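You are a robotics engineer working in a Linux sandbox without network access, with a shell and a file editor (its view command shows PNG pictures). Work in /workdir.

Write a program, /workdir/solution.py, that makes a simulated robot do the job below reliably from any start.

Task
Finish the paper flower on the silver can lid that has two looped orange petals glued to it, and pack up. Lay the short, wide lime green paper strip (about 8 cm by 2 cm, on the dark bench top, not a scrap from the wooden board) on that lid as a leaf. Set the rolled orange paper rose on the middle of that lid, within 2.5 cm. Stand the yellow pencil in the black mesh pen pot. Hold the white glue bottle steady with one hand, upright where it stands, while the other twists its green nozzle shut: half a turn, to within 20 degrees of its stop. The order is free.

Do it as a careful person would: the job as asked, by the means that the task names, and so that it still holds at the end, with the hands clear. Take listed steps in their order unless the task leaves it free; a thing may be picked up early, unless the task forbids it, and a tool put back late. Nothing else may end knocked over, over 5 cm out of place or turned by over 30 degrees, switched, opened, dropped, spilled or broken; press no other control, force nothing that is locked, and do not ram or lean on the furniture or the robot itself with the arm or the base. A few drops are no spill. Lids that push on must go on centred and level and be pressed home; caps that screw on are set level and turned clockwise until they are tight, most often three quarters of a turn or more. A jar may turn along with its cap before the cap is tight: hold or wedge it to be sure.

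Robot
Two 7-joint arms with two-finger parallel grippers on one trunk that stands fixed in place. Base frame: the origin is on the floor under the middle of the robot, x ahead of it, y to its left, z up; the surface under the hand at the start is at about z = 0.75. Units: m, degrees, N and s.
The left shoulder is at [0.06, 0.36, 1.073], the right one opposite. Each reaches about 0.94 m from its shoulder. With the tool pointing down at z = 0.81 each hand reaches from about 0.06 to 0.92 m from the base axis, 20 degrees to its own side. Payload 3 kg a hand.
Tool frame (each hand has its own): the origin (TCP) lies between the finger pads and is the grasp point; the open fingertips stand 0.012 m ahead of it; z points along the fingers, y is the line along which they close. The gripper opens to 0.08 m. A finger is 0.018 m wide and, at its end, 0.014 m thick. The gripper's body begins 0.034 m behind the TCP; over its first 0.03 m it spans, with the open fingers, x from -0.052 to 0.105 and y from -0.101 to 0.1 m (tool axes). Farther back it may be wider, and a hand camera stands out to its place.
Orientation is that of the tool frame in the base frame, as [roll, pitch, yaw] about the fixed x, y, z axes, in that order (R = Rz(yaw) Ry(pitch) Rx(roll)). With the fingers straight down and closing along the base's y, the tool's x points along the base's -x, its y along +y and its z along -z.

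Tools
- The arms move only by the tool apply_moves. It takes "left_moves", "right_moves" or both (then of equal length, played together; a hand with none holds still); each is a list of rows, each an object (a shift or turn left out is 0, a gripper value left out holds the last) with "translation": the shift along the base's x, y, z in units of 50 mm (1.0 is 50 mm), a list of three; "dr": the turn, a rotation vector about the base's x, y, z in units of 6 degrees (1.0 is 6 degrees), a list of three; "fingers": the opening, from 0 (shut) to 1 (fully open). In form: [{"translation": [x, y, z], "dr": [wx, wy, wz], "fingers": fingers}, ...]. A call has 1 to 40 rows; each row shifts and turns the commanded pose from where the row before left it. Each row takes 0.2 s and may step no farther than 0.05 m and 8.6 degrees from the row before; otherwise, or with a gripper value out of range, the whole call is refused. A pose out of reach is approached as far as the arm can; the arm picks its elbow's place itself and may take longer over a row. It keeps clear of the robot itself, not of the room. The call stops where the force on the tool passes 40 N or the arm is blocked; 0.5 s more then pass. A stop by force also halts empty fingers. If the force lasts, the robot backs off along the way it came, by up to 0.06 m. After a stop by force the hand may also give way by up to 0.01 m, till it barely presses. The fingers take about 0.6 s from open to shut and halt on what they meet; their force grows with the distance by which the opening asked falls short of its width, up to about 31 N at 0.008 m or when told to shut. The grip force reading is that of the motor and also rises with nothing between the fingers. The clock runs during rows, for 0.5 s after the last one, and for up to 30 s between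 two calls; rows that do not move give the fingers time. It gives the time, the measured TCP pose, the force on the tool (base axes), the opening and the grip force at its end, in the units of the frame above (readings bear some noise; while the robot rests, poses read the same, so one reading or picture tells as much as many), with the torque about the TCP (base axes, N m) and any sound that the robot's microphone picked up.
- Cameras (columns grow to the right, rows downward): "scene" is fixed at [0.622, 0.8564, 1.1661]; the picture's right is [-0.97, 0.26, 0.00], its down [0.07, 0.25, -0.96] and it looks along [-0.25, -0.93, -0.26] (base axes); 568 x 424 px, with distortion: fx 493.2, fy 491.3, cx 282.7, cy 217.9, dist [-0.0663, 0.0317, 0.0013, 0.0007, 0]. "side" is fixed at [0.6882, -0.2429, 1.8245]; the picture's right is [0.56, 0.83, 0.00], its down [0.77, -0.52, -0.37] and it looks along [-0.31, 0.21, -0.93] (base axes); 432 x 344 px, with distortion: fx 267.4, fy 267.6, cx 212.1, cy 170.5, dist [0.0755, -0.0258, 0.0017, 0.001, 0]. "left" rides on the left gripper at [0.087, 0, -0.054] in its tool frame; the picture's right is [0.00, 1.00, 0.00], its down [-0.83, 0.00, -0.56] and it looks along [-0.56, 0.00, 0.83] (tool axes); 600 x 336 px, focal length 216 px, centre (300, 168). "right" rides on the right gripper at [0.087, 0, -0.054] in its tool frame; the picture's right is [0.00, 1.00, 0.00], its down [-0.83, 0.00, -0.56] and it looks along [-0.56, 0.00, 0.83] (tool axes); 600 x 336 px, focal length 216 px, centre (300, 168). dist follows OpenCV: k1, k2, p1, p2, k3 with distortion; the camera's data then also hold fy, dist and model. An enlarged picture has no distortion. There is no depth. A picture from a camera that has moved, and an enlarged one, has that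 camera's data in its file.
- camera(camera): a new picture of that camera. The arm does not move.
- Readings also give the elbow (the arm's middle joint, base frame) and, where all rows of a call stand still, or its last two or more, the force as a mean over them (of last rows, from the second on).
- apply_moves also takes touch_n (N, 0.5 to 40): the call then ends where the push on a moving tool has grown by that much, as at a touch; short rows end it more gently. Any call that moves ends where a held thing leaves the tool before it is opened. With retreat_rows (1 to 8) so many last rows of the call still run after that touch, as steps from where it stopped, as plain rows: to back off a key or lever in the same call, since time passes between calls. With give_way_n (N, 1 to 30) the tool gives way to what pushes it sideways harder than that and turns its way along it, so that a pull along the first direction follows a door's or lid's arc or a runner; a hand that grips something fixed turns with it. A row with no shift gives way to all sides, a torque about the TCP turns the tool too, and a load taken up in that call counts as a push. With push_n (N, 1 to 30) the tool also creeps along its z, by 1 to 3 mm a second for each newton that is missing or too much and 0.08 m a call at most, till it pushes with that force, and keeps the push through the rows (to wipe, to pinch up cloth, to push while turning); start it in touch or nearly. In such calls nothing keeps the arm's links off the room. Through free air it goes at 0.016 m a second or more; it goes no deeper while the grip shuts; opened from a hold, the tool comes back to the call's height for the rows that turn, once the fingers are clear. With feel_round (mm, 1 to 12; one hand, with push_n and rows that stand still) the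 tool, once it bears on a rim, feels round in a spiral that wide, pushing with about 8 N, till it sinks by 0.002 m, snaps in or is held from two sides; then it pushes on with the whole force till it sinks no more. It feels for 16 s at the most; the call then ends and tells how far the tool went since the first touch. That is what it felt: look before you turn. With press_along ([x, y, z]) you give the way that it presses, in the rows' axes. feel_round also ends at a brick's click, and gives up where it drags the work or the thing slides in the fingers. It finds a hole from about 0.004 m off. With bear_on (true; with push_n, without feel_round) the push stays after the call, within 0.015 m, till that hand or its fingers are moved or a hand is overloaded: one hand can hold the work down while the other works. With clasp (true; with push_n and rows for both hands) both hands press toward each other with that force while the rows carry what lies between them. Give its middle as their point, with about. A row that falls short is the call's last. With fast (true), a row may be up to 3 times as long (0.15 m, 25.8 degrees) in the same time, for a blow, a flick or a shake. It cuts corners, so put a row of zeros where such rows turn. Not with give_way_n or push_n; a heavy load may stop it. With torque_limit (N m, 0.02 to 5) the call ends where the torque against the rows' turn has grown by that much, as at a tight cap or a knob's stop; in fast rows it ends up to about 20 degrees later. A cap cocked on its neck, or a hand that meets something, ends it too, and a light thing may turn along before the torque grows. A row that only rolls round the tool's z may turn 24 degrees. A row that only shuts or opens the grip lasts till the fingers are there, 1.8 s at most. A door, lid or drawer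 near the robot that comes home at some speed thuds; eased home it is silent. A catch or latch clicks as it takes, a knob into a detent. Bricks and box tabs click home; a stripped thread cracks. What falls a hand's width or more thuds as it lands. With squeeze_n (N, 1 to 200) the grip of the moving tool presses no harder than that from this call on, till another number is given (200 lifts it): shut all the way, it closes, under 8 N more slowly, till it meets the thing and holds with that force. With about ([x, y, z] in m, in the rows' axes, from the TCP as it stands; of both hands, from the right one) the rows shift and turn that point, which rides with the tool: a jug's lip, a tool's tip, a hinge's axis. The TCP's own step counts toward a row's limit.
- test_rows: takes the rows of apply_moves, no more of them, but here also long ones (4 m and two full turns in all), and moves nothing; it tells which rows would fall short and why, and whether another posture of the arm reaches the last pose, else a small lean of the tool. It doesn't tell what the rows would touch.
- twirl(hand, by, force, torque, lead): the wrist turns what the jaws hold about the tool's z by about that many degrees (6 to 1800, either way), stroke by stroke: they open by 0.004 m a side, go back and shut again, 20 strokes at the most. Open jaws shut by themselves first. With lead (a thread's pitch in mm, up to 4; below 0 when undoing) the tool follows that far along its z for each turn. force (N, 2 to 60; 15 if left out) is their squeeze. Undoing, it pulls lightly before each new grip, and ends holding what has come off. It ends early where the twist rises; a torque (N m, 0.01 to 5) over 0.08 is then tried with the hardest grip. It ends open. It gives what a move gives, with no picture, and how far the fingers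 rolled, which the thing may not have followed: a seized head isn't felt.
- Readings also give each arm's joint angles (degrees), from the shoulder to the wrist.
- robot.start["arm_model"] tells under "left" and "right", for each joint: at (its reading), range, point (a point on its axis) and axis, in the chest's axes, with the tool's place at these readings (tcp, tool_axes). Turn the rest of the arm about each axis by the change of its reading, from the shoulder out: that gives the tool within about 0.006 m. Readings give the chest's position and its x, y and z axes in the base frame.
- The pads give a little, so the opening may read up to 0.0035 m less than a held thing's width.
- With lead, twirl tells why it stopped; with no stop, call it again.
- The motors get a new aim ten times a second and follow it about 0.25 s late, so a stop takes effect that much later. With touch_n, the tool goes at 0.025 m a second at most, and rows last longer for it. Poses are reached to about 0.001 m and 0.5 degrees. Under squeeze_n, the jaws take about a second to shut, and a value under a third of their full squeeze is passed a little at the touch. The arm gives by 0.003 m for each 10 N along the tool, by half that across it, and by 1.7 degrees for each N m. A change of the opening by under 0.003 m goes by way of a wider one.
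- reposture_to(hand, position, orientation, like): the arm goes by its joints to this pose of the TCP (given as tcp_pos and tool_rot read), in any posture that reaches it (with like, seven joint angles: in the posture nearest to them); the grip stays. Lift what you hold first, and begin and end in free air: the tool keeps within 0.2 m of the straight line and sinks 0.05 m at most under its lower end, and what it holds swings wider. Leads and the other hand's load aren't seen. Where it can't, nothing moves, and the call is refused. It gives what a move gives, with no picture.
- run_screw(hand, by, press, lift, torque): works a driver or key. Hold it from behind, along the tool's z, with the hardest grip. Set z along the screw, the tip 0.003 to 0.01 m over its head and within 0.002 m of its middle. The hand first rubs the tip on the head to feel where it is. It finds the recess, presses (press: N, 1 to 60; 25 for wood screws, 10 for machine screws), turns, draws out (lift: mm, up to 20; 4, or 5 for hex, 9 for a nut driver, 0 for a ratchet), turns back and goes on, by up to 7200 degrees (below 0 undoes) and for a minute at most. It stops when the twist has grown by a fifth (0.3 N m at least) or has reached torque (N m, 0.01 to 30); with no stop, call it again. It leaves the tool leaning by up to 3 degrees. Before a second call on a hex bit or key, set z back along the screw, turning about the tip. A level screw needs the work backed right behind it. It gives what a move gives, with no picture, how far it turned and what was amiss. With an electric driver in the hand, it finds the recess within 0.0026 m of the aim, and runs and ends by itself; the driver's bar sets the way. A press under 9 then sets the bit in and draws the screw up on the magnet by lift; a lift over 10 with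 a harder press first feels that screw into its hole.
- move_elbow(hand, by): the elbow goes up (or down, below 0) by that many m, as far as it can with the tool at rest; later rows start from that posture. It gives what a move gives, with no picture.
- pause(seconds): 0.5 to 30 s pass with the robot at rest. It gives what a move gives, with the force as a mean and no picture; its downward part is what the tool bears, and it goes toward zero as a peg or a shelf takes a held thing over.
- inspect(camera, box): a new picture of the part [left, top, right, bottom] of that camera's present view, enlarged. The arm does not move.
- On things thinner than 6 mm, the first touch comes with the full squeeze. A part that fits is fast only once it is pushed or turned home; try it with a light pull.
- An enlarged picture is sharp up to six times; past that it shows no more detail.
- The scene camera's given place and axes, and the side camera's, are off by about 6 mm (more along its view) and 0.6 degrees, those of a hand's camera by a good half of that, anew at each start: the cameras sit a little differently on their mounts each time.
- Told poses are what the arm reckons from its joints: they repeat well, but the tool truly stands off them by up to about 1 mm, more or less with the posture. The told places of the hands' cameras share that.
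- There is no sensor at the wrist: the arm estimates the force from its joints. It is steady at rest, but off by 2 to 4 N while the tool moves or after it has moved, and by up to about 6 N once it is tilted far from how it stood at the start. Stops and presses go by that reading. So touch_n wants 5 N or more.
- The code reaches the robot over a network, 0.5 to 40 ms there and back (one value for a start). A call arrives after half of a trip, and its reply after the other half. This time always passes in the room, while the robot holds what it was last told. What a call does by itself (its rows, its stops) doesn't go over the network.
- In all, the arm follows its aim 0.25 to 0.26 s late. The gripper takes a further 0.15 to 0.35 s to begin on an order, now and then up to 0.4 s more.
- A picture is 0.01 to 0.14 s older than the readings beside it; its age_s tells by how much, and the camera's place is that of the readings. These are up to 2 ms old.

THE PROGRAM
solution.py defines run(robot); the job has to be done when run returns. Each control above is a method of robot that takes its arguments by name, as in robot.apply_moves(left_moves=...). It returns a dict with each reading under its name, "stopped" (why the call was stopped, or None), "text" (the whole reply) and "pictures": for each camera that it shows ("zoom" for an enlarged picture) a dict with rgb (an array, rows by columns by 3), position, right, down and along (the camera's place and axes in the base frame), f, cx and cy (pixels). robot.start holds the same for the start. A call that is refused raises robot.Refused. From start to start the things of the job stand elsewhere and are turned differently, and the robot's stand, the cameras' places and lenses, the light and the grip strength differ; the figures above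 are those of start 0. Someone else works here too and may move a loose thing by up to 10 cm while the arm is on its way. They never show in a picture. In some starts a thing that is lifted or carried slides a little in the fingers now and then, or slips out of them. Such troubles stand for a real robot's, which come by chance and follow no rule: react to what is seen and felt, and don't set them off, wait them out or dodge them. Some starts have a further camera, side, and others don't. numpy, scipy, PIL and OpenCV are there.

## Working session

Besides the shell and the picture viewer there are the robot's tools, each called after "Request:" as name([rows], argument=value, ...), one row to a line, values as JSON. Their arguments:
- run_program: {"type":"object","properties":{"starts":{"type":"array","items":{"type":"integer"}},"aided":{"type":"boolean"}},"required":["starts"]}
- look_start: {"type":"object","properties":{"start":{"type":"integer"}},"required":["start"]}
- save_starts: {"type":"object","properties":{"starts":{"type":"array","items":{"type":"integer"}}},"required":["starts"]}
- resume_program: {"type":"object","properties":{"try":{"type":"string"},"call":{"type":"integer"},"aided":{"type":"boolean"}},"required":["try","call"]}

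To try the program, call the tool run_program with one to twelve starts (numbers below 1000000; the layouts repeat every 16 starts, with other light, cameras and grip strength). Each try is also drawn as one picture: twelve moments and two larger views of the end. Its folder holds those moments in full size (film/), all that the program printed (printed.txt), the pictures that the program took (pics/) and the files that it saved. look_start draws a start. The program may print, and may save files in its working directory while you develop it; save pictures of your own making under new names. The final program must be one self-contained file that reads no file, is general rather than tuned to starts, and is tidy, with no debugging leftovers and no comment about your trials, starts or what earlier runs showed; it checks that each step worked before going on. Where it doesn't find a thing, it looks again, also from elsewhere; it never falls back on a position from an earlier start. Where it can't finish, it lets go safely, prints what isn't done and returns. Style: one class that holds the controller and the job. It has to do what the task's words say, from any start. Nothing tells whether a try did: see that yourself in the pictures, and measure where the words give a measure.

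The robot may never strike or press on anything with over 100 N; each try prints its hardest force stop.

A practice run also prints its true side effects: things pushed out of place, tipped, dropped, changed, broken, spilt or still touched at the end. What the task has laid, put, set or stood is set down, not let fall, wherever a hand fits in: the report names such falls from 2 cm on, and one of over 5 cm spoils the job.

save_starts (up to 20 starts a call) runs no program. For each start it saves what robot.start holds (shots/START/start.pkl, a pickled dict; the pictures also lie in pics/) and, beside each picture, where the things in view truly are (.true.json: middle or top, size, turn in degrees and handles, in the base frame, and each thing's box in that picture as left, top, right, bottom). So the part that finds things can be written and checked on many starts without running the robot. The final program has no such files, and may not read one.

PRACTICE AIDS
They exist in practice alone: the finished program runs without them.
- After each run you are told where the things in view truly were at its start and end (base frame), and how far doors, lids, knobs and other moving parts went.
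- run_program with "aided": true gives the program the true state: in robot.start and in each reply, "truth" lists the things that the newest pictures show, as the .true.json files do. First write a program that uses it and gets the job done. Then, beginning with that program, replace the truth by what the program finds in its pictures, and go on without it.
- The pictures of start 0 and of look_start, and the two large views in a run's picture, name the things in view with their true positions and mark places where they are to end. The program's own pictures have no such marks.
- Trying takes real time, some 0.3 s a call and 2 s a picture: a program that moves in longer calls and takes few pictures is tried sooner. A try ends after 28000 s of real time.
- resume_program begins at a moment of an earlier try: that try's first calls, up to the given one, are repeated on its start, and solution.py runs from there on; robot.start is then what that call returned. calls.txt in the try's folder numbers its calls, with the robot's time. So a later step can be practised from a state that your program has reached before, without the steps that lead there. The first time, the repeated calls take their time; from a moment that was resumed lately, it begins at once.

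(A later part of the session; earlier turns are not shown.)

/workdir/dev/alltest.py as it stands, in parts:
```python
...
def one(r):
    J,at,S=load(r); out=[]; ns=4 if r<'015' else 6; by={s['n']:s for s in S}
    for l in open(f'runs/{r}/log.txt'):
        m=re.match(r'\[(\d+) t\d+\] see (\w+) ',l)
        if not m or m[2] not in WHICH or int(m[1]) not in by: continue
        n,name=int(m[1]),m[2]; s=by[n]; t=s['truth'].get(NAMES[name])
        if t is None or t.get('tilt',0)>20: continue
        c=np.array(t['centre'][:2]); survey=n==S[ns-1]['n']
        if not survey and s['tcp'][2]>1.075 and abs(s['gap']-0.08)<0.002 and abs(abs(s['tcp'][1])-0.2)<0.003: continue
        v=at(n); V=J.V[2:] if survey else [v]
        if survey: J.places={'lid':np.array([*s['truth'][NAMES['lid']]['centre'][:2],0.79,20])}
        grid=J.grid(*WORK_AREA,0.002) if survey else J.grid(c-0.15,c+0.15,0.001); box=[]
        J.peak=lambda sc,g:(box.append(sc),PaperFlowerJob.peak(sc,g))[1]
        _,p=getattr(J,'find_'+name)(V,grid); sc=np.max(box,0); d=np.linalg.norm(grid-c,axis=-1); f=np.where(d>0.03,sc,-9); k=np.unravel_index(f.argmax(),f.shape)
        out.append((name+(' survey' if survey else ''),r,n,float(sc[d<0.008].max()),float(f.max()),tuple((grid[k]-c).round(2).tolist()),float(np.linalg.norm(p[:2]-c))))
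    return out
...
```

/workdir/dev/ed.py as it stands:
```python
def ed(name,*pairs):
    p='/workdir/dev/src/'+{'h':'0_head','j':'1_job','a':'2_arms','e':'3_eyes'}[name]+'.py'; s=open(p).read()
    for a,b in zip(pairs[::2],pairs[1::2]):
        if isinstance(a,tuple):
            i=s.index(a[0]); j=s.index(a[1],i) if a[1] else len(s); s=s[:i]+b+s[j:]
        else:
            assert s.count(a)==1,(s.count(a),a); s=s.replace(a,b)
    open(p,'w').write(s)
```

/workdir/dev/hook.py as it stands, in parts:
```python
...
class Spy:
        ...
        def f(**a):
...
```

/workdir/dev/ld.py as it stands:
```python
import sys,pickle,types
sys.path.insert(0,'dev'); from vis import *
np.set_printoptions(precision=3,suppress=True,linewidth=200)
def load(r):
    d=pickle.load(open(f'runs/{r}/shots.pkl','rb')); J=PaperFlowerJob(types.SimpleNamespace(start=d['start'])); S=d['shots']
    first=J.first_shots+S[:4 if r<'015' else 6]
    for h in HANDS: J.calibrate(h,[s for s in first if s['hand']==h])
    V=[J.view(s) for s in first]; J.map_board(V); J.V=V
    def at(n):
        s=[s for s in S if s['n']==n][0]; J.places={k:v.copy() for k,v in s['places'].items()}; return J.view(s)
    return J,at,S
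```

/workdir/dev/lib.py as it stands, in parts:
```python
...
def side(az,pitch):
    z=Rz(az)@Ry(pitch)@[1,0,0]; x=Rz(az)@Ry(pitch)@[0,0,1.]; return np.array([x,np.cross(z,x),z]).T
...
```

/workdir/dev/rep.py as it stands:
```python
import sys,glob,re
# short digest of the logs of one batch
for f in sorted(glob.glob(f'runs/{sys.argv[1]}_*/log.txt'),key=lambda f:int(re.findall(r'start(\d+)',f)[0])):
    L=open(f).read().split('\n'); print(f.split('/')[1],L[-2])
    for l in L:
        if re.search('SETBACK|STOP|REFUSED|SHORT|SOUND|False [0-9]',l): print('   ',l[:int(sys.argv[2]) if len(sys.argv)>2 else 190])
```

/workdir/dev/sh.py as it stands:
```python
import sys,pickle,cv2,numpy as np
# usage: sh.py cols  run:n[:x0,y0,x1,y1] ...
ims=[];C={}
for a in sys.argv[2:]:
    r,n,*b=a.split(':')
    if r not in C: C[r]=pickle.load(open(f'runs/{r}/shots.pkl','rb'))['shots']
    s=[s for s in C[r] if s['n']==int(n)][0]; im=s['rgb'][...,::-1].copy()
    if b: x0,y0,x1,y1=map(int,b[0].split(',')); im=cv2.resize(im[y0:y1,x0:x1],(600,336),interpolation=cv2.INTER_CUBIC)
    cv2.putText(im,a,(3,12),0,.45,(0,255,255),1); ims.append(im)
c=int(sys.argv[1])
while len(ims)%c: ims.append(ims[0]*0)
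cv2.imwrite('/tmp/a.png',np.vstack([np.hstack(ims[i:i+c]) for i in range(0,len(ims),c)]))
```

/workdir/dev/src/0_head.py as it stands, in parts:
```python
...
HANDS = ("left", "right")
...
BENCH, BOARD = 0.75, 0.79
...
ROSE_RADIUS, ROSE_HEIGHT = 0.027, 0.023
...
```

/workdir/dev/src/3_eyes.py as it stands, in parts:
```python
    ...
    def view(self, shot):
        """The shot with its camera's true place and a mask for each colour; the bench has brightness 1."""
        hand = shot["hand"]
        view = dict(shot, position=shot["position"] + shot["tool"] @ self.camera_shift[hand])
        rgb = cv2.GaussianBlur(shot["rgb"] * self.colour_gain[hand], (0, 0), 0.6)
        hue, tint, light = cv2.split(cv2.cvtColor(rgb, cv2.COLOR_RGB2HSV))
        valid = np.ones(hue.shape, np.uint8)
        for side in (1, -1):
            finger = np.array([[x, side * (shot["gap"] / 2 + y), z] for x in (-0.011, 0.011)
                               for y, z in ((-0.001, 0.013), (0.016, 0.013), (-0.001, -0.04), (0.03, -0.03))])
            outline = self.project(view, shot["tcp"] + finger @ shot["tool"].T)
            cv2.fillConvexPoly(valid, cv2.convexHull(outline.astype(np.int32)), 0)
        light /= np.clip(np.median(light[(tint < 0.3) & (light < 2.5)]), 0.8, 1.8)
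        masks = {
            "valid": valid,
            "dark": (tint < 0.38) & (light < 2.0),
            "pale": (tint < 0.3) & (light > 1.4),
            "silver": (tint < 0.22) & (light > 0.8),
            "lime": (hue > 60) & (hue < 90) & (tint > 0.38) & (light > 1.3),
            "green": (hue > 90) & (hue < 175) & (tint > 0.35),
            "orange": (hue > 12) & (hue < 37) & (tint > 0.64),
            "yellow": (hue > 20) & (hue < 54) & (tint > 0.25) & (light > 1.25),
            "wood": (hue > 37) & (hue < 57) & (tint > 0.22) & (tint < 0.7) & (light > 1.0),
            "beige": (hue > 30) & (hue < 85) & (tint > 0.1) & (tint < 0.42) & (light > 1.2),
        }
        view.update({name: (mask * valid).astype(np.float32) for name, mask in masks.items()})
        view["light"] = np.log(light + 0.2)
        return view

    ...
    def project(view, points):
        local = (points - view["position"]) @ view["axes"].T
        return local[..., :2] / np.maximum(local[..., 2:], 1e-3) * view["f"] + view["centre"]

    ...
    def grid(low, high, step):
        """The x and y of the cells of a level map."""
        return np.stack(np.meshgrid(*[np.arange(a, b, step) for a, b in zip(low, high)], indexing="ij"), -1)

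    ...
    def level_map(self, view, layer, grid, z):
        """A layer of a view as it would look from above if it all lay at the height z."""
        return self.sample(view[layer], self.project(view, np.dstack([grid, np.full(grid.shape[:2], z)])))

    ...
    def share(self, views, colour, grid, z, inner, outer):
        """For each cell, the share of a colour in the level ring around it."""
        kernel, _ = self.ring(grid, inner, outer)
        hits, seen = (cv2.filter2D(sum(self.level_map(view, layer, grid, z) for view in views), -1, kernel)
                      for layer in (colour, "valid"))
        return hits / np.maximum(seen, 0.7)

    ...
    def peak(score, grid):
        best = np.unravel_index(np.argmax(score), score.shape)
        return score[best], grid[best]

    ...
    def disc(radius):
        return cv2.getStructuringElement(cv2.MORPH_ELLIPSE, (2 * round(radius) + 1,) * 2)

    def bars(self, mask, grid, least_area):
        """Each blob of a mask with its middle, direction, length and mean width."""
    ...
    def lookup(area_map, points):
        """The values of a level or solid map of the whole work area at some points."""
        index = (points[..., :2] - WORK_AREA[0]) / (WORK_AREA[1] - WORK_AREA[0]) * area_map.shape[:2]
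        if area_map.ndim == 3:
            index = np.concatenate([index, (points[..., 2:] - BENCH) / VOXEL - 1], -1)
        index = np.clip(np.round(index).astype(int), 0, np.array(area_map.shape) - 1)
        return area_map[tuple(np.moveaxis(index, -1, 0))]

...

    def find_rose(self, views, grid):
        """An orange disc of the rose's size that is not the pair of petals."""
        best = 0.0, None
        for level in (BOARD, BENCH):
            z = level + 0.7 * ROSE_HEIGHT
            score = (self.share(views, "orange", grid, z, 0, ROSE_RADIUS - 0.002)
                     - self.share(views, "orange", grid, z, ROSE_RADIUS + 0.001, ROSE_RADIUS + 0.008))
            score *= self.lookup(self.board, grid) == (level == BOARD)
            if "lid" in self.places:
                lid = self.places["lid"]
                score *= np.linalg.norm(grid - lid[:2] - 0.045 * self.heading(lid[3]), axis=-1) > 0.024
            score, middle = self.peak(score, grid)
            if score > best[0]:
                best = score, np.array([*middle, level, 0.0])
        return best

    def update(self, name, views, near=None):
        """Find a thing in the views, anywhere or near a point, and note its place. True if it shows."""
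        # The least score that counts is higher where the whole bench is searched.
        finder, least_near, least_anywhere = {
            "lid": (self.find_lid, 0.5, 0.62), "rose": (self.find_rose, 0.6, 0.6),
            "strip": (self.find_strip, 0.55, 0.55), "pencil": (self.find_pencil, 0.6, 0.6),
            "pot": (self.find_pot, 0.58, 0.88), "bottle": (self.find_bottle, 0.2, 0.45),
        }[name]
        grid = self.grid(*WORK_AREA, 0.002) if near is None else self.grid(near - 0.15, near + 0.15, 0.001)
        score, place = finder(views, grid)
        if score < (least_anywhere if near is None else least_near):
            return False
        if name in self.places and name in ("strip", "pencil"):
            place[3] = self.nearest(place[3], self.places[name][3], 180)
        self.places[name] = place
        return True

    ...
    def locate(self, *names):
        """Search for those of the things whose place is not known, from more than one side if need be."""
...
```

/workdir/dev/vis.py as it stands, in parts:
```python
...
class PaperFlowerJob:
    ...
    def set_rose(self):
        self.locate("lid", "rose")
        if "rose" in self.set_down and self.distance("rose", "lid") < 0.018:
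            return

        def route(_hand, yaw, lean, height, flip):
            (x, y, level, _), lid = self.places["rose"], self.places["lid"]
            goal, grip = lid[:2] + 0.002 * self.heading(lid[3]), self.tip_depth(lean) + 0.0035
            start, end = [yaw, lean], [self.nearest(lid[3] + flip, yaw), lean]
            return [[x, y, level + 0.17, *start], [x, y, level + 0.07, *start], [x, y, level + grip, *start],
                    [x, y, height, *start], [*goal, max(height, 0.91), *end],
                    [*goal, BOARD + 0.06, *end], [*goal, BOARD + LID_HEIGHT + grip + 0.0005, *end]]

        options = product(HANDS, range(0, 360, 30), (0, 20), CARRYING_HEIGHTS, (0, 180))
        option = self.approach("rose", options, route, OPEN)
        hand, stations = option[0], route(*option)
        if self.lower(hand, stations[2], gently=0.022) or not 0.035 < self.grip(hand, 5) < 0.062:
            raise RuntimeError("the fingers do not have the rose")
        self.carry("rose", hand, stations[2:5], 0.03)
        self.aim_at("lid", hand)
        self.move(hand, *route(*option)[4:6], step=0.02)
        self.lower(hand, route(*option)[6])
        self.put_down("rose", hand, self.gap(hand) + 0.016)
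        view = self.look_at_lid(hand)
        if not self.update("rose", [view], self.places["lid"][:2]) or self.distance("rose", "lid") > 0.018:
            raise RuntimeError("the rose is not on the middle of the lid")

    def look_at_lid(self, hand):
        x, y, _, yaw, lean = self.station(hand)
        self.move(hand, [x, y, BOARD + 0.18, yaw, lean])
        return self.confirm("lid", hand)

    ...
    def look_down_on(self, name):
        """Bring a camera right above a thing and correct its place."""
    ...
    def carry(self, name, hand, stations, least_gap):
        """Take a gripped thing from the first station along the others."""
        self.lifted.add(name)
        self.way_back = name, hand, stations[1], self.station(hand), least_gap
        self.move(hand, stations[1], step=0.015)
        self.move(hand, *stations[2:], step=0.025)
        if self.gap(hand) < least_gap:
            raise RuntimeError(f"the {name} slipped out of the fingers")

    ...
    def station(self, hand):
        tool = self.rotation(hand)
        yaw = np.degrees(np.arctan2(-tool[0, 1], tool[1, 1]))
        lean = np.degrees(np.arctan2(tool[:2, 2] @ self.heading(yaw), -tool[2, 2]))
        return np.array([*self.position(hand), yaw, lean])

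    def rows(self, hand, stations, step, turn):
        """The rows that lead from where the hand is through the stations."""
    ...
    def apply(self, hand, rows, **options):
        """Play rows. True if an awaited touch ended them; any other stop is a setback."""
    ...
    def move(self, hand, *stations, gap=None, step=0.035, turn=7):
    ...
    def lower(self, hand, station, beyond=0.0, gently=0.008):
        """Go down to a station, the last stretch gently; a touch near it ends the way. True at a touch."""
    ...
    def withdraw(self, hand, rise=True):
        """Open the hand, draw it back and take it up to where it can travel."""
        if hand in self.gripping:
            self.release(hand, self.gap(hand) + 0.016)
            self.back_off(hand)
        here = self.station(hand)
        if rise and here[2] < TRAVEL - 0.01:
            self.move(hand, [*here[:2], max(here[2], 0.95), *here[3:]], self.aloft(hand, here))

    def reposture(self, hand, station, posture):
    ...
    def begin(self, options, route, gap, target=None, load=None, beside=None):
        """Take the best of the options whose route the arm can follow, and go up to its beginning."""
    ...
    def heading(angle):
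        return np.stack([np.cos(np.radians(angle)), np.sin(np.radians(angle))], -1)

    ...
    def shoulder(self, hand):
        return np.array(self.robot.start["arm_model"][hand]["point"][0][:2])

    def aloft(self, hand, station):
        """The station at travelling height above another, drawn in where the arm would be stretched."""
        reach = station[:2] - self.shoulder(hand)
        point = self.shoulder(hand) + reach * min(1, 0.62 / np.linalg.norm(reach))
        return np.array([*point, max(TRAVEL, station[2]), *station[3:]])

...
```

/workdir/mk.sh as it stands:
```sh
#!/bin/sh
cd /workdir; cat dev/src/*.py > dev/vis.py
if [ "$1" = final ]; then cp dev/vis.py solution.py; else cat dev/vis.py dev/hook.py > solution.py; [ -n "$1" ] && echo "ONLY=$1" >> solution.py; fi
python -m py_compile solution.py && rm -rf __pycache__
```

```bash
cd /workdir && python dev/rep.py 017 | head -60; grep -n "" runs/017_start47/log.txt | sed -n 20,75p | cut -c1-220
```

```text
017_start9 [138 t205] end cpu 12
017_start11 [138 t202] end cpu 11
017_start16 [138 t204] end cpu 12
017_start26 [152 t230] end cpu 12
017_start47 [157 t231] end cpu 27
    [98 t153] SETBACK RuntimeError: the right hand fell short ['attempt', 'lay_strip', 'drag_strip_free', 'withdraw', 'move']
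    [100 t155] SETBACK RuntimeError: the right hand fell short ['attempt', 'lay_strip', 'drag_strip_free', 'begin', 'begin', 'reposture', 'withdraw', 'move']
    [102 t157] SETBACK RuntimeError: the right hand fell short ['attempt', 'lay_strip', 'drag_strip_free', 'begin', 'begin', 'reposture', 'withdraw', 'move']
    [104 t160] SETBACK RuntimeError: the right hand fell short ['attempt', 'lay_strip', 'drag_strip_free', 'begin', 'begin', 'park', 'reposture', 'withdraw', 'move']
    [106 t162] SETBACK RuntimeError: the right hand fell short ['attempt', 'lay_strip', 'drag_strip_free', 'begin', 'begin', 'park', 'reposture', 'withdraw', 'move']
    [108 t164] SETBACK RuntimeError: the right hand fell short ['attempt', 'lay_strip', 'drag_strip_free', 'begin', 'begin', 'park', 'reposture', 'withdraw', 'move']
    [110 t166] SETBACK RuntimeError: the right hand fell short ['attempt', 'lay_strip', 'drag_strip_free', 'begin', 'begin', 'reposture', 'withdraw', 'move']
    [112 t169] SETBACK RuntimeError: the right hand fell short ['attempt', 'lay_strip', 'drag_strip_free', 'begin', 'begin', 'reposture', 'withdraw', 'move']
    [114 t172] SETBACK RuntimeError: the right hand fell short ['attempt', 'set_rose', 'approach', 'begin', 'begin', 'reposture', 'withdraw', 'move']
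    [116 t176] SETBACK RuntimeError: the right hand fell short ['attempt', 'set_rose', 'approach', 'begin', 'begin', 'reposture', 'withdraw', 'move']
    [118 t179] SETBACK RuntimeError: the right hand fell short ['attempt', 'set_rose', 'approach', 'begin', 'begin', 'reposture', 'withdraw', 'move']
    [120 t182] SETBACK RuntimeError: the right hand fell short ['attempt', 'set_rose', 'approach', 'begin', 'begin', 'reposture', 'withdraw', 'move']
    [122 t186] SETBACK RuntimeError: the right hand fell short ['attempt', 'set_rose', 'approach', 'begin', 'begin', 'reposture', 'withdraw', 'move']
    [124 t189] SETBACK RuntimeError: the right hand fell short ['attempt', 'set_rose', 'approach', 'begin', 'begin', 'reposture', 'withdraw', 'move']
    [126 t193] SETBACK RuntimeError: the right hand fell short ['attempt', 'set_rose', 'approach', 'begin', 'begin', 'reposture', 'withdraw', 'move']
    [128 t196] SETBACK RuntimeError: the right hand fell short ['attempt', 'set_rose', 'approach', 'begin', 'begin', 'reposture', 'withdraw', 'move']
    [130 t198] SETBACK RuntimeError: the right hand fell short ['attempt', 'lay_strip', 'drag_strip_free', 'begin', 'begin', 'reposture', 'withdraw', 'move']
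    [132 t201] SETBACK RuntimeError: the right hand fell short ['attempt', 'lay_strip', 'drag_strip_free', 'begin', 'begin', 'park', 'reposture', 'withdraw', 'move']
    [134 t203] SETBACK RuntimeError: the right hand fell short ['attempt', 'lay_strip', 'drag_strip_free', 'begin', 'begin', 'park', 'reposture', 'withdraw', 'move']
    [136 t205] SETBACK RuntimeError: the right hand fell short ['attempt', 'lay_strip', 'drag_strip_free', 'begin', 'begin', 'park', 'reposture', 'withdraw', 'move']
    [138 t208] SETBACK RuntimeError: the right hand fell short ['attempt', 'lay_strip', 'drag_strip_free', 'begin', 'begin', 'reposture', 'withdraw', 'move']
    [140 t210] SETBACK RuntimeError: the right hand fell short ['attempt', 'lay_strip', 'drag_strip_free', 'begin', 'begin', 'reposture', 'withdraw', 'move']
    [142 t212] SETBACK RuntimeError: the right hand fell short ['attempt', 'lay_strip', 'drag_strip_free', 'begin', 'begin', 'park', 'reposture', 'withdraw', 'move']
    [144 t214] SETBACK RuntimeError: the right hand fell short ['attempt', 'lay_strip', 'drag_strip_free', 'begin', 'begin', 'park', 'reposture', 'withdraw', 'move']
    [146 t216] SETBACK RuntimeError: the right hand fell short ['attempt', '<lambda>', 'park', 'reposture', 'withdraw', 'move']
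    [148 t218] SETBACK RuntimeError: the right hand fell short ['attempt', '<lambda>', 'park', 'reposture', 'withdraw', 'move']
    [150 t220] SETBACK RuntimeError: the right hand fell short ['attempt', '<lambda>', 'park', 'reposture', 'withdraw', 'move']
    [152 t222] SETBACK RuntimeError: the right hand fell short ['attempt', '<lambda>', 'park', 'reposture', 'withdraw', 'move']
    [154 t224] SETBACK RuntimeError: the right hand fell short ['attempt', '<lambda>', 'park', 'reposture', 'withdraw', 'move']
    [156 t226] SETBACK RuntimeError: the right hand fell short ['attempt', '<lambda>', 'park', 'reposture', 'withdraw', 'move']
017_start52 [152 t226] end cpu 13
20:[41 t59] grip right 0.0152 9.0 [  0.449   0.021   0.884 169.4     0.   ] [1.9, 1.3, 0.6]
21:[45 t67] see bottle True 0.53 [  0.451   0.02    0.75  -57.502] err [ 1.2 -0.7] 
22:[46 t67] stroke from 91
23:[49 t74] grip right 0.0148 7.7 [  0.449   0.021   0.885 169.199   0.3  ] [-1.5, 0.6, 0.6]
24:[53 t82] see bottle True 0.53 [  0.451   0.019   0.75  -57.502] err [ 1.  -2.2] 
25:[58 t85] see bottle True 0.78 [  0.449   0.02    0.75  -57.502] err [-1.  -0.7] 
26:[59 t85] nozzle 179 true 180 err [-1.   0.3] axis 0 yaw 122.0 tilt 0
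27:[62 t92] == stand the pencil in the pot
28:[65 t99] begin pencil ('right', 180, 50, 12, 0.062) [ -7 -70  61 140  44  87  68] cost (2.7, 38)
29:[67 t101] see pencil True 0.96 [  0.258  -0.05    0.75  138.898] err [-1.1  2.2] 
30:[69 t103] see pencil True 0.97 [  0.255  -0.048   0.75  139.133] err [-4.3  4.1] 
31:[71 t107] lower False dz -0.2 gap 0.0342 [-0.5, 1.6, 0.1]
32:[72 t110] grip right 0.0053 26.5 [  0.207  -0.007   0.764 -40.838  11.9  ] [-0.7, 1.7, -0.5]
33:[75 t116] see pot True 0.69 [ 0.466 -0.111  0.75   0.   ] err [-1.  1.] 
34:[78 t122] lower False dz 0.9 gap 0.0053 [0.1, 3.6, 3.4]
35:[83 t131] begin None ('right', 0) [ 16   6  10 108   5  79  24] cost (0.5, 46)
36:[85 t132] see pot True 0.83 [ 0.468 -0.111  0.75   0.   ] err [0. 1.] 
37:[89 t135] == lay the strip on the lid
38:[92 t140] begin strip ('right', 0, 0, 60, 25) [ 20 -42   2 162  24  43 -55] cost (5.4, 15)
39:[95 t146] lower True dz 0.8 gap 0.0 [-0.1, 3.0, 0.8]
40:[98 t153] SETBACK RuntimeError: the right hand fell short ['attempt', 'lay_strip', 'drag_strip_free', 'withdraw', 'move']
41:[100 t155] SETBACK RuntimeError: the right hand fell short ['attempt', 'lay_strip', 'drag_strip_free', 'begin', 'begin', 'reposture', 'withdraw', 'move']
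42:[102 t157] SETBACK RuntimeError: the right hand fell short ['attempt', 'lay_strip', 'drag_strip_free', 'begin', 'begin', 'reposture', 'withdraw', 'move']
43:[104 t160] SETBACK RuntimeError: the right hand fell short ['attempt', 'lay_strip', 'drag_strip_free', 'begin', 'begin', 'park', 'reposture', 'withdraw', 'move']
44:[106 t162] SETBACK RuntimeError: the right hand fell short ['attempt', 'lay_strip', 'drag_strip_free', 'begin', 'begin', 'park', 'reposture', 'withdraw', 'move']
45:[108 t164] SETBACK RuntimeError: the right hand fell short ['attempt', 'lay_strip', 'drag_strip_free', 'begin', 'begin', 'park', 'reposture', 'withdraw', 'move']
46:[110 t166] SETBACK RuntimeError: the right hand fell short ['attempt', 'lay_strip', 'drag_strip_free', 'begin', 'begin', 'reposture', 'withdraw', 'move']
47:[112 t169] SETBACK RuntimeError: the right hand fell short ['attempt', 'lay_strip', 'drag_strip_free', 'begin', 'begin', 'reposture', 'withdraw', 'move']
48:[113 t170] == set the rose on the lid
49:[114 t172] SETBACK RuntimeError: the right hand fell short ['attempt', 'set_rose', 'approach', 'begin', 'begin', 'reposture', 'withdraw', 'move']
50:[116 t176] SETBACK RuntimeError: the right hand fell short ['attempt', 'set_rose', 'approach', 'begin', 'begin', 'reposture', 'withdraw', 'move']
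51:[118 t179] SETBACK RuntimeError: the right hand fell short ['attempt', 'set_rose', 'approach', 'begin', 'begin', 'reposture', 'withdraw', 'move']
52:[120 t182] SETBACK RuntimeError: the right hand fell short ['attempt', 'set_rose', 'approach', 'begin', 'begin', 'reposture', 'withdraw', 'move']
53:[122 t186] SETBACK RuntimeError: the right hand fell short ['attempt', 'set_rose', 'approach', 'begin', 'begin', 'reposture', 'withdraw', 'move']
54:[124 t189] SETBACK RuntimeError: the right hand fell short ['attempt', 'set_rose', 'approach', 'begin', 'begin', 'reposture', 'withdraw', 'move']
55:[126 t193] SETBACK RuntimeError: the right hand fell short ['attempt', 'set_rose', 'approach', 'begin', 'begin', 'reposture', 'withdraw', 'move']
56:[128 t196] SETBACK RuntimeError: the right hand fell short ['attempt', 'set_rose', 'approach', 'begin', 'begin', 'reposture', 'withdraw', 'move']
57:[129 t197] == lay the strip on the lid
58:[130 t198] SETBACK RuntimeError: the right hand fell short ['attempt', 'lay_strip', 'drag_strip_free', 'begin', 'begin', 'reposture', 'withdraw', 'move']
59:[132 t201] SETBACK RuntimeError: the right hand fell short ['attempt', 'lay_strip', 'drag_strip_free', 'begin', 'begin', 'park', 'reposture', 'withdraw', 'move']
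60:[134 t203] SETBACK RuntimeError: the right hand fell short ['attempt', 'lay_strip', 'drag_strip_free', 'begin', 'begin', 'park', 'reposture', 'withdraw', 'move']
61:[136 t205] SETBACK RuntimeError: the right hand fell short ['attempt', 'lay_strip', 'drag_strip_free', 'begin', 'begin', 'park', 'reposture', 'withdraw', 'move']
62:[138 t208] SETBACK RuntimeError: the right hand fell short ['attempt', 'lay_strip', 'drag_strip_free', 'begin', 'begin', 'reposture', 'withdraw', 'move']
63:[140 t210] SETBACK RuntimeError: the right hand fell short ['attempt', 'lay_strip', 'drag_strip_free', 'begin', 'begin', 'reposture', 'withdraw', 'move']
64:[142 t212] SETBACK RuntimeError: the right hand fell short ['attempt', 'lay_strip', 'drag_strip_free', 'begin', 'begin', 'park', 'reposture', 'withdraw', 'move']
65:[144 t214] SETBACK RuntimeError: the right hand fell short ['attempt', 'lay_strip', 'drag_strip_free', 'begin', 'begin', 'park', 'reposture', 'withdraw', 'move']
66:[145 t215] == take the hands away
67:[146 t216] SETBACK RuntimeError: the right hand fell short ['attempt', '<lambda>', 'park', 'reposture', 'withdraw', 'move']
68:[148 t218] SETBACK RuntimeError: the right hand fell short ['attempt', '<lambda>', 'park', 'reposture', 'withdraw', 'move']
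69:[150 t220] SETBACK RuntimeError: the right hand fell short ['attempt', '<lambda>', 'park', 'reposture', 'withdraw', 'move']
70:[152 t222] SETBACK RuntimeError: the right hand fell short ['attempt', '<lambda>', 'park', 'reposture', 'withdraw', 'move']
71:[154 t224] SETBACK RuntimeError: the right hand fell short ['attempt', '<lambda>', 'park', 'reposture', 'withdraw', 'move']
72:[156 t226] SETBACK RuntimeError: the right hand fell short ['attempt', '<lambda>', 'park', 'reposture', 'withdraw', 'move']
73:[157 t231] end cpu 27
```

View /workdir/runs/017_start47/film.png

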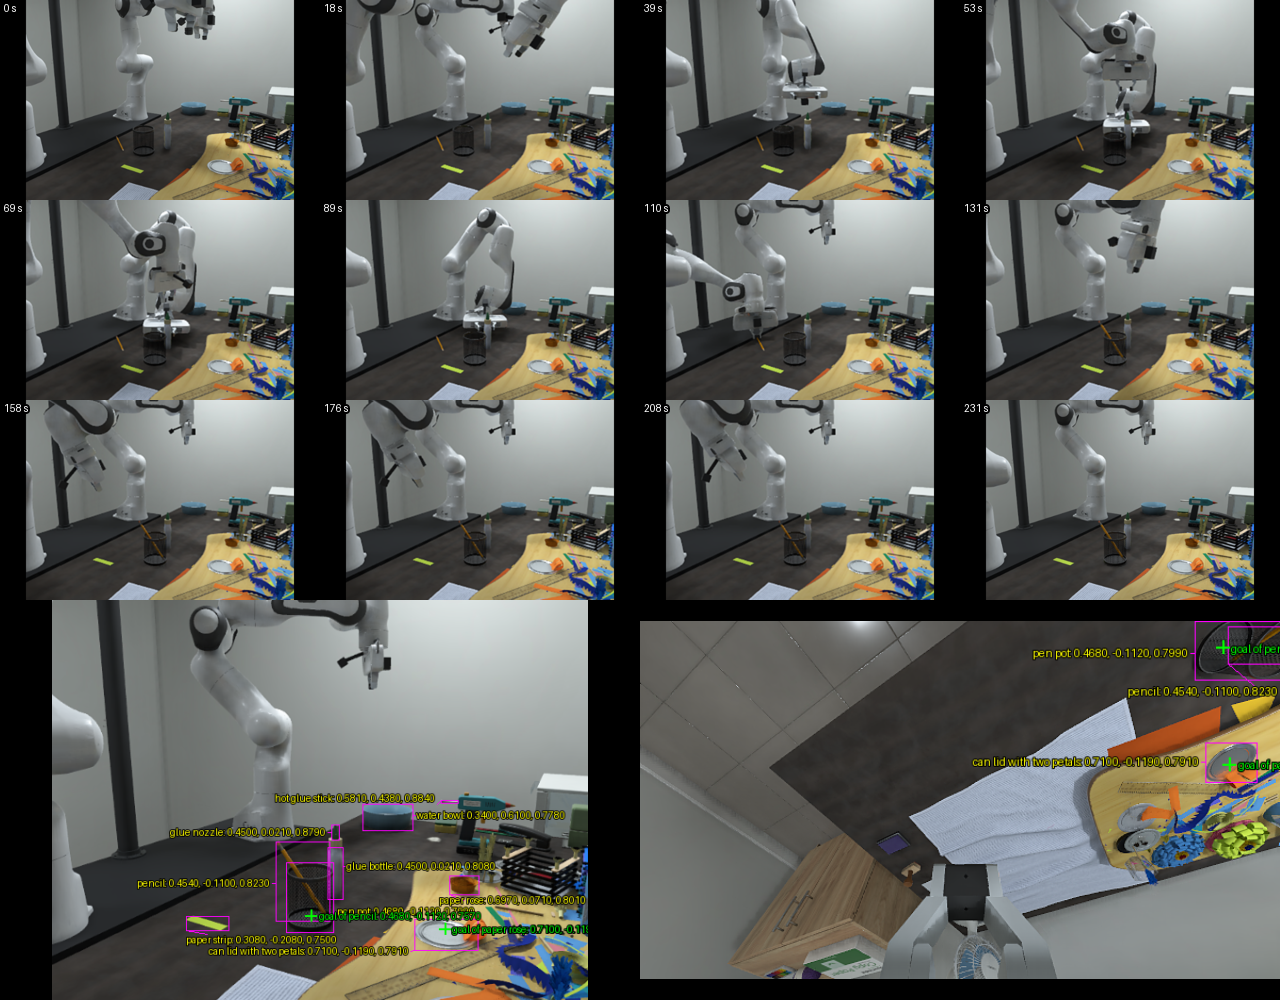

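```bash
cd /workdir && sed -n 96,102p runs/017_start47/calls.txt | cut -c1-400; ls runs/017_start47; python - <<'E'
exec(open('dev/ld.py').read())
J,at,S=load('017_start47')
print(J.shoulder('right'),J.robot.start['arm_model']['right']['range'], J.robot.start['arm_model']['right']['point'])
E
```

```text
96 150.0 s apply_moves
97 151.5 s apply_moves
98 152.7 s apply_moves
99 153.7 s apply_moves
100 155.0 s apply_moves
101 155.9 s apply_moves
102 157.3 s apply_moves
calls.txt
film
film.png
log.txt
pics
printed.txt
shots.pkl
solution.py
[ 0.06 -0.36] [[-164.0, 164.0], [-99.0, 99.0], [-164.0, 164.0], [6.0, 174.0], [-164.0, 164.0], [-33.0, 179.0], [-209.0, 119.0]] [[0.06, -0.36, 0.0], [0.06, -0.36, 0.0], [0.0701, -0.3589, 0.3158], [0.151, -0.343, 0.3132], [0.5363, -0.2672, 0.3206], [0.5363, -0.2672, 0.3206], [0.6227, -0.2501, 0.2136]]
```

```bash
cd /workdir && python - <<'E'
exec(open('dev/ed.py').read())
ed('a','''            self.move(hand, [*here[:2], max(here[2], 0.95), *here[3:]], self.aloft(hand, here))
''','''            way = [[*here[:2], max(here[2], 0.95), *here[3:]], self.aloft(hand, here)]
            self.apply(hand, self.rows(hand, way, 0.035, 7))
''','''        """Open the hand, draw it back and take it up to where it can travel."""''','''        """Open the hand, draw it back and take it up towards travelling height, as far as the arm goes."""''',
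'''        """The station at travelling height above another, drawn in where the arm would be stretched."""
        reach = station[:2] - self.shoulder(hand)
        point = self.shoulder(hand) + reach * min(1, 0.62 / np.linalg.norm(reach))
''','''        """The station at travelling height above another, shifted where the arm would be stretched or folded."""
        reach = station[:2] - self.shoulder(hand)
        point = self.shoulder(hand) + reach * np.clip(1, *(np.array([0.34, 0.62]) / np.linalg.norm(reach)))
''')
E
./mk.sh; grep -n "" runs/016_start13/log.txt | sed -n 40,75p | cut -c1-200; python - <<'E'
import pickle
S=pickle.load(open('/workdir/runs/016_start13/shots.pkl','rb'))['shots']
print([(s['n'],s['tcp'].round(2).tolist()) for s in S if s['n']>120])
print(S[-1]['truth']['paper rose'])
E
```

```text
40:[98 t144] see strip True 0.92 [  0.43   -0.2     0.75  178.471] err [0.3 0.1] lies_open 1.0
41:[100 t147] lower True dz 0.7 gap 0.0196 [0.3, -0.2, 2.4]
42:[102 t154] grip right 0.0016 7.2 [ 0.448 -0.2    0.763 88.3   -0.2  ] [0.4, -0.4, 4.5]
43:[105 t161] see lid True 0.96 [ 0.709 -0.119  0.79  22.291] err [0. 0.] 
44:[108 t166] lower True dz 0.8 gap 0.0016 [-0.7, 0.7, 2.2]
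45:[113 t170] see lid True 0.86 [ 0.708 -0.119  0.79  21.783] err [-2.  0.] 
46:[113 t170] leaf True
47:[113 t170] == set the rose on the lid
48:[116 t177] begin rose ('right', 60, 0.87) [ 26  12  10 102  -2  66 -24] cost (0.6, 73)
49:[118 t178] see rose True 0.99 [0.679 0.071 0.79  0.   ] err [1. 1.] 
50:[120 t180] see rose True 0.93 [0.678 0.07  0.79  0.   ] err [0. 0.] 
51:[122 t185] lower False dz 0.9 gap 0.08 [0.4, 0.5, 0.5]
52:[123 t189] grip right 0.0514 5.9 [ 0.678  0.07   0.807 59.8    0.   ] [-0.2, 0.3, -0.3]
53:[125 t193] STOP apply_moves stopped in row 8 (right hand): the held thing left the tool; the commanded pose is now the measured one
54:[125 t193] SETBACK RuntimeError: stopped in row 8 (right hand): the held thing left the tool; the commanded pose is now the measured one ['attempt', 'set_rose', 'carry', 'move', 'apply']
55:[128 t198] lower False dz 0.3 gap 0.0 [0.8, 0.5, 0.0]
56:[134 t208] begin None ('left',) [  4  -2  10 111   9 105  15] cost (0.5, 2)
57:[143 t220] begin None ('right',) [  1  -2  13 111   9 105  14] cost (0.5, 2)
58:[149 t227] see rose False 0.57 [ 0.772 -0.28   0.79   0.   ] err [  26. -292.] tilt 71
59:[152 t232] begin None ('left',) [ 20   2  21 109   1  94   5] cost (1.9, 2)
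60:[161 t242] begin None ('right',) [ 20   2  20 109   2  94   5] cost (1.9, 2)
61:[167 t248] see rose True 0.61 [0.756 0.012 0.79  0.   ] err [10.  0.] tilt 71
62:[169 t252] begin rose ('right', 80, 0.87) [ 17  12  12 101  -3  67 -50] cost (1.8, 79)
63:[171 t254] see rose False 0.58 [0.746 0.016 0.79  0.   ] err [0. 4.] tilt 71
64:[171 t254] SETBACK RuntimeError: the rose is not where it was ['attempt', 'set_rose', 'approach', 'confirm']
65:[175 t262] begin None ('left',) [  1  -2  14 111   9 105  14] cost (3.5, 2)
66:[184 t274] begin None ('right',) [  2  -3  13 111   9 104  14] cost (3.5, 2)
67:[190 t281] see rose False 0.56 [ 0.772 -0.28   0.79   0.   ] err [  26. -292.] tilt 71
68:[193 t287] begin None ('left',) [ 19   2  21 109   1  94   5] cost (4.9, 2)
69:[202 t299] begin None ('right',) [ 19   2  21 109   1  94   5] cost (4.9, 2)
70:[208 t306] see rose True 0.62 [0.756 0.012 0.79  0.   ] err [10.  0.] tilt 71
71:[210 t310] begin rose ('right', 80, 0.94) [ 26  12   3 101  -1  66 -52] cost (1.8, 77)
72:[212 t312] see rose False 0.57 [0.746 0.018 0.79  0.   ] err [0. 6.] tilt 71
73:[212 t312] SETBACK RuntimeError: the rose is not where it was ['attempt', 'set_rose', 'approach', 'confirm']
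74:[216 t319] begin None ('left',) [  2  -2  13 111   9 104  14] cost (6.5, 2)
75:[225 t331] begin None ('right',) [  3  -2  11 111   9 105  14] cost (6.5, 2)
[(136, [0.46, 0.22, 1.13]), (138, [0.6, 0.1, 1.13]), (140, [0.66, 0.2, 1.08]), (145, [0.46, -0.22, 1.13]), (147, [0.6, -0.1, 1.13]), (149, [0.66, -0.2, 1.08]), (154, [0.42, 0.05, 1.1]), (156, [0.58, -0.0, 1.1]), (158, [0.42, 0.38, 1.1]), (163, [0.42, -0.05, 1.1]), (165, [0.58, -0.0, 1.1]), (167, [0.42, -0.38, 1.1]), (171, [0.76, 0.01, 0.96]), (177, [0.46, 0.22, 1.13]), (179, [0.6, 0.1, 1.13]), (181, [0.66, 0.2, 1.08]), (186, [0.46, -0.22, 1.13]), (188, [0.6, -0.1, 1.13]), (190, [0.66, -0.2, 1.08]), (195, [0.42, 0.05, 1.1]), (197, [0.58, 0.0, 1.1]), (199, [0.42, 0.38, 1.1]), (204, [0.42, -0.05, 1.1]), (206, [0.58, -0.0, 1.1]), (208, [0.42, -0.38, 1.1]), (212, [0.76, 0.01, 0.96]), (218, [0.46, 0.22, 1.13]), (220, [0.6, 0.1, 1.13]), (222, [0.66, 0.2, 1.08]), (227, [0.46, -0.22, 1.13]), (229, [0.6, -0.1, 1.13]), (231, [0.66, -0.2, 1.08]), (236, [0.42, 0.05, 1.1]), (238, [0.58, -0.0, 1.1]), (240, [0.42, 0.38, 1.1]), (245, [0.42, -0.05, 1.1]), (247, [0.58, -0.0, 1.1]), (249, [0.42, -0.38, 1.1]), (254, [0.46, 0.22, 1.13]), (256, [0.6, 0.1, 1.13]), (258, [0.66, 0.2, 1.08]), (263, [0.46, -0.22, 1.13]), (265, [0.6, -0.1, 1.13]), (267, [0.66, -0.2, 1.08]), (272, [0.42, 0.05, 1.1]), (274, [0.58, -0.0, 1.1]), (276, [0.42, 0.38, 1.1]), (281, [0.42, -0.05, 1.1]), (283, [0.58, -0.0, 1.1]), (285, [0.42, -0.38, 1.1]), (289, [0.76, 0.01, 0.96]), (291, [0.75, 0.02, 0.86]), (297, [0.46, 0.22, 1.13]), (299, [0.6, 0.1, 1.13]), (301, [0.66, 0.2, 1.08]), (306, [0.46, -0.22, 1.13]), (308, [0.6, -0.1, 1.13]), (310, [0.66, -0.2, 1.08]), (315, [0.42, 0.05, 1.1]), (317, [0.58, -0.0, 1.1]), (319, [0.42, 0.38, 1.1]), (324, [0.42, -0.05, 1.1]), (326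, [0.58, -0.0, 1.1]), (328, [0.42, -0.38, 1.1]), (332, [0.79, -0.12, 0.92]), (337, [0.74, 0.02, 0.96]), (339, [0.75, 0.02, 0.86]), (345, [0.46, 0.22, 1.13]), (347, [0.6, 0.1, 1.13]), (349, [0.66, 0.2, 1.08]), (354, [0.46, -0.22, 1.13]), (356, [0.6, -0.1, 1.13]), (358, [0.66, -0.2, 1.08]), (363, [0.42, 0.05, 1.1]), (365, [0.58, 0.0, 1.1]), (367, [0.42, 0.38, 1.1]), (372, [0.42, -0.05, 1.1]), (374, [0.58, -0.0, 1.1]), (376, [0.42, -0.38, 1.1]), (380, [0.76, 0.01, 0.96]), (385, [0.65, -0.08, 1.0])]
{'name': 'paper rose', 'centre': [0.746, 0.012, 0.814], 'size': [0.053, 0.054, 0.023], 'yaw': -61.0, 'tilt': 71, 'foot_top_z': [0.775, 0.852]}
```

```bash
cd /workdir && python dev/sh.py 2 016_start13:171:200,40,400,152 016_start13:291:150,60,450,228 016_start13:337:200,40,400,152 016_start13:339:150,60,450,228 016_start13:118:200,40,400,152 016_start13:120:150,60,450,228
```

```text
(no output)
```

View /tmp/a.png

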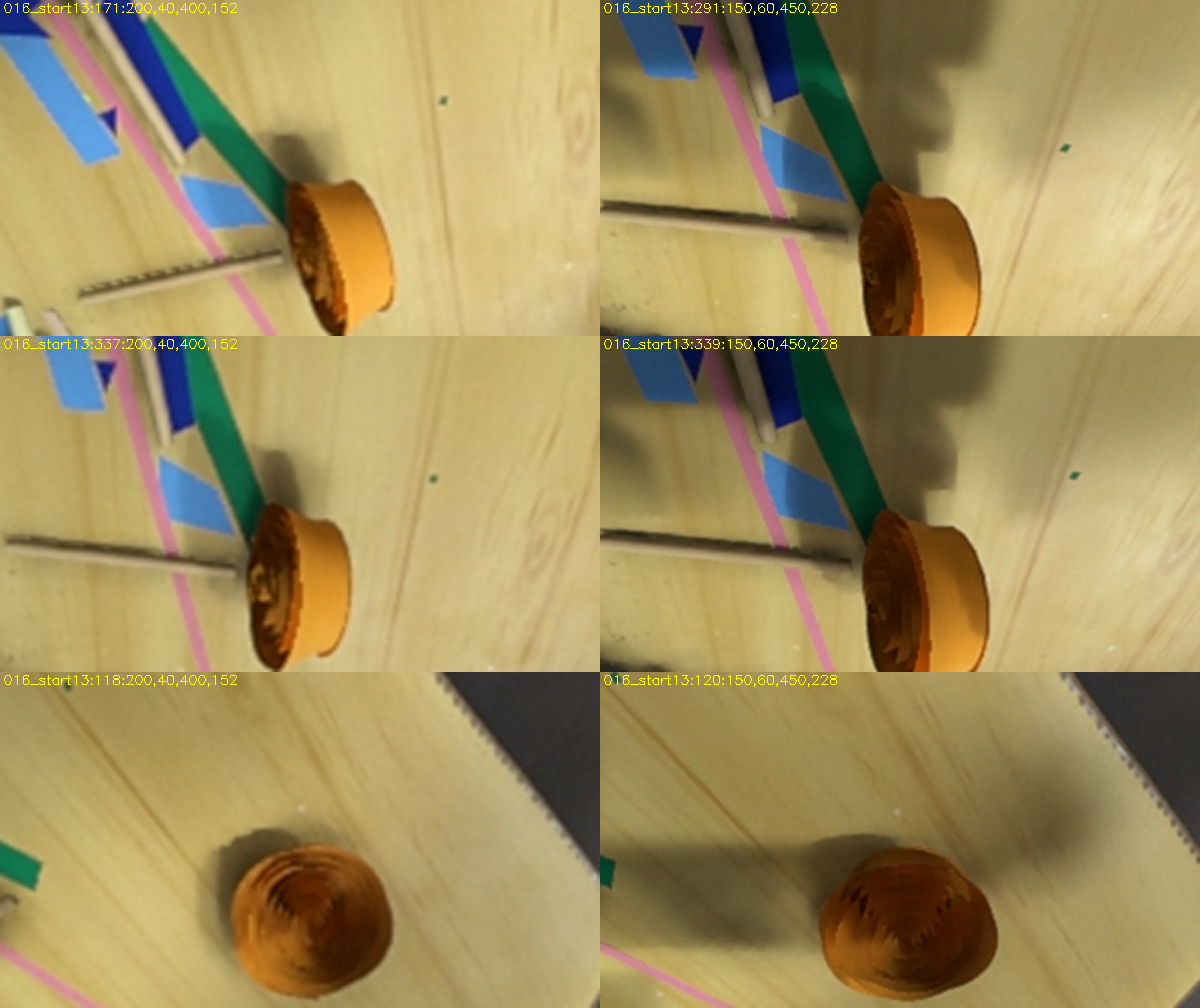

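```bash
cd /workdir && cat > dev/rosestat.py <<'E'
exec(open('dev/ld.py').read())
import glob,multiprocessing as mp
def one(r):
    J,at,S=load(r); out=[]
    for s in S:
        T=s['truth']; ro=T.get('paper rose'); li=T.get('can lid with two petals')
        if s['f']>230 or not ro or not li or s['gap']<0.07: continue
        v=J.view(s); rgb=cv2.GaussianBlur(s['rgb']*J.colour_gain[s['hand']],(0,0),0.6); v['hue'],v['tint'],_=cv2.split(cv2.cvtColor(rgb,cv2.COLOR_RGB2HSV))
        L=np.array(li['centre'])
        for nm,c,rad in (('rose%d'%(ro.get('tilt',0)>30),np.array(ro['centre'])+[0,0,0.005],0.018),('petal',np.array([L[0]+0.042,L[1]+0.016,0.805]),0.025),('sheet',np.array([L[0]-0.115,L[1]-0.06,0.751]),0.02)):
            px=J.project(v,c)
            if not(20<px[0]<580 and 20<px[1]<300): continue
            g=J.grid(c[:2]-rad,c[:2]+rad,0.001); m=(J.level_map(v,'orange',g,c[2])>0.99)&(np.linalg.norm(g-c[:2],axis=-1)<rad)
            if m.sum()<300: continue
            l=np.exp(J.level_map(v,'light',g,c[2])[m])-0.2
            out.append((nm,r,s['n'],*np.percentile(l,[15,50,85]),np.median(J.level_map(v,'hue',g,c[2])[m]),np.median(J.level_map(v,'tint',g,c[2])[m])))
    return out
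if __name__=='__main__':
    R=sorted(f.split('/')[1] for f in glob.glob('runs/0*/shots.pkl') if f.split('/')[1]>='011')
    with mp.Pool(2) as p: O=sum(p.map(one,R),[])
    for nm in sorted({o[0] for o in O}):
        A=np.array([o[3:] for o in O if o[0]==nm]); A=np.c_[A,A[:,2]/A[:,0]]
        print(nm,len(A),'cols l15 l50 l85 hue tint ratio'); print(np.percentile(A,[2,10,50,90,98],axis=0).round(2))
E
time python dev/rosestat.py
```

```text
petal 213 cols l15 l50 l85 hue tint ratio
[[ 1.36  1.73  1.91 23.4   0.72  1.08]
 [ 1.56  2.07  2.28 24.07  0.75  1.16]
 [ 2.64  3.26  3.49 25.78  0.78  1.25]
 [ 3.67  4.19  4.41 26.97  0.82  1.5 ]
 [ 3.92  4.35  4.56 27.68  0.84  1.65]]
rose0 235 cols l15 l50 l85 hue tint ratio
[[ 0.88  1.04  1.22 23.97  0.86  1.19]
 [ 1.03  1.24  1.58 26.09  0.88  1.25]
 [ 1.32  1.64  2.27 28.68  0.92  1.68]
 [ 1.68  2.06  2.81 30.11  0.96  2.08]
 [ 1.94  2.37  3.25 31.29  0.98  2.26]]
rose1 45 cols l15 l50 l85 hue tint ratio
[[ 0.87  1.54  1.92 29.37  0.79  1.1 ]
 [ 1.4   1.88  1.95 32.94  0.79  1.13]
 [ 2.03  2.83  3.42 34.5   0.81  1.5 ]
 [ 3.15  3.88  4.29 35.36  0.86  2.63]
 [ 3.27  3.98  4.39 35.67  0.92  3.51]]
sheet 334 cols l15 l50 l85 hue tint ratio
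[[ 1.65  1.7   1.72 19.75  0.8   1.02]
 [ 2.09  2.19  2.27 19.97  0.81  1.03]
 [ 2.75  2.85  2.9  20.67  0.84  1.04]
 [ 3.25  3.32  3.38 21.23  0.85  1.11]
 [ 3.37  3.43  3.5  21.52  0.86  1.14]]
real	0m7.291s
user	0m12.103s
sys	0m0.694s
```

```bash
cd /workdir && python - <<'E'
exec(open('dev/ed.py').read())
ed('e','''            "yellow": (hue > 20)''','''            "amber": (hue + 100 * tint > 110) & (hue > 12) & (hue < 41) & (tint > 0.7),
            "yellow": (hue > 20)''',
('    def find_rose(self','    def update(self'),'''    def find_rose(self, views, grid):
        """A blob of the rose's size with its deep shade of orange, upright or on its side."""
        best = 0.0, None
        for level in (BOARD, BENCH):
            z = level + 0.7 * ROSE_HEIGHT
            core = self.share(views, "amber", grid, z, 0, ROSE_RADIUS / 2)
            score = (self.share(views, "orange", grid, z, 0, ROSE_RADIUS - 0.002)
                     - self.share(views, "orange", grid, z, ROSE_RADIUS + 0.001, ROSE_RADIUS + 0.008))
            score *= np.minimum(core / 0.7, 1) * (self.lookup(self.board, grid) == (level == BOARD))
            score, middle = self.peak(score, grid)
            if score > best[0]:
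                best = score, np.array([*middle, level, 0.0])
        return best

    def rose_on_side(self, view):
        """From right above, a rose on its side is narrow; its direction is then that of its brighter base end."""
        x, y, level, _ = self.places["rose"]
        grid, z = self.grid(np.array([x, y]) - 0.04, np.array([x, y]) + 0.04, 0.001), level + ROSE_HEIGHT
        amber = cv2.morphologyEx(self.level_map(view, "amber", grid, z), cv2.MORPH_CLOSE, self.disc(3)) > 0.5
        for blob, middle, angle, length, width in self.bars(amber, grid, 0.0009):
            if width < 0.65 * length:
                across = (grid[blob] - middle) @ self.heading(angle + 90)
                brighter = np.cov(across, self.level_map(view, "light", grid, z)[blob])[0, 1]
                self.places["rose"] = np.array([*middle, level, angle + np.copysign(90, brighter)])
                return True
        return False

''','''"rose": (self.find_rose, 0.6, 0.6)''','''"rose": (self.find_rose, 0.42, 0.42)''')
ed('j','''        self.locate("lid", "rose")
        if "rose" in self.set_down and''','''        self.locate("lid", "rose")
        if "rose" in self.lifted and self.rose_on_side(self.look_down_on("rose")):
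            self.tip_rose_upright()
        if "rose" in self.set_down and''',
'''    def look_at_lid(self, hand):''','''    def tip_rose_upright(self):
        """Push the top of a rose that lies on its side with the shut fingertips, till it rolls onto its base."""
        x, y, level, direction = self.places["rose"]
        start, end = [x, y] + np.outer([-0.04, 0.015], self.heading(direction))

        def route(_hand, yaw):
            return [[*start, level + 0.17, yaw, 0], [*start, level + 0.049, yaw, 0],
                    [*end, level + 0.049, yaw, 0], [*end, level + 0.17, yaw, 0]]

        hand, yaw = self.begin(product(HANDS, direction + np.arange(0, 360, 90)), route, 0.0, "rose")
        above, before, behind, away = route(hand, yaw)
        self.move(hand, above, gap=0.0)
        self.lower(hand, before)
        self.move(hand, behind, step=0.003)
        self.move(hand, away)
        self.places["rose"][:2] = end
        if self.rose_on_side(self.look_down_on("rose")):
            raise RuntimeError("the rose still lies on its side")

    def look_at_lid(self, hand):''',
'''        self.lifted.add(name)
''','''        self.lifted.add(name)
        self.set_down.discard(name)
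''')
E
./mk.sh; sed -i 's/if t is None or t.get(.tilt.,0)>20: continue/if t is None: continue\n        if t.get("tilt",0)>20: name_="tipped"\n        else: name_=""/; s/out.append((name+(/out.append((name+name_+(/' dev/alltest.py; python dev/alltest.py rose
```

```text
multiprocessing.pool.RemoteTraceback: 
"""
Traceback (most recent call last):
  File "/workdir/dev/alltest.py", line 21, in one
    out.append((name+name_+(' survey' if survey else ''),r,n,float(sc[d<0.008].max()),float(f.max()),tuple((grid[k]-c).round(2).tolist()),float(np.linalg.norm(p[:2]-c))))
                                                                                                                                                               ~^^^^
TypeError: 'NoneType' object is not subscriptable
"""

The above exception was the direct cause of the following exception:

Traceback (most recent call last):
  File "/workdir/dev/alltest.py", line 25, in <module>
    with mp.Pool(2) as p: O=sum(p.map(one,R),[])
                                ~~~~~^^^^^^^
TypeError: 'NoneType' object is not subscriptable
```

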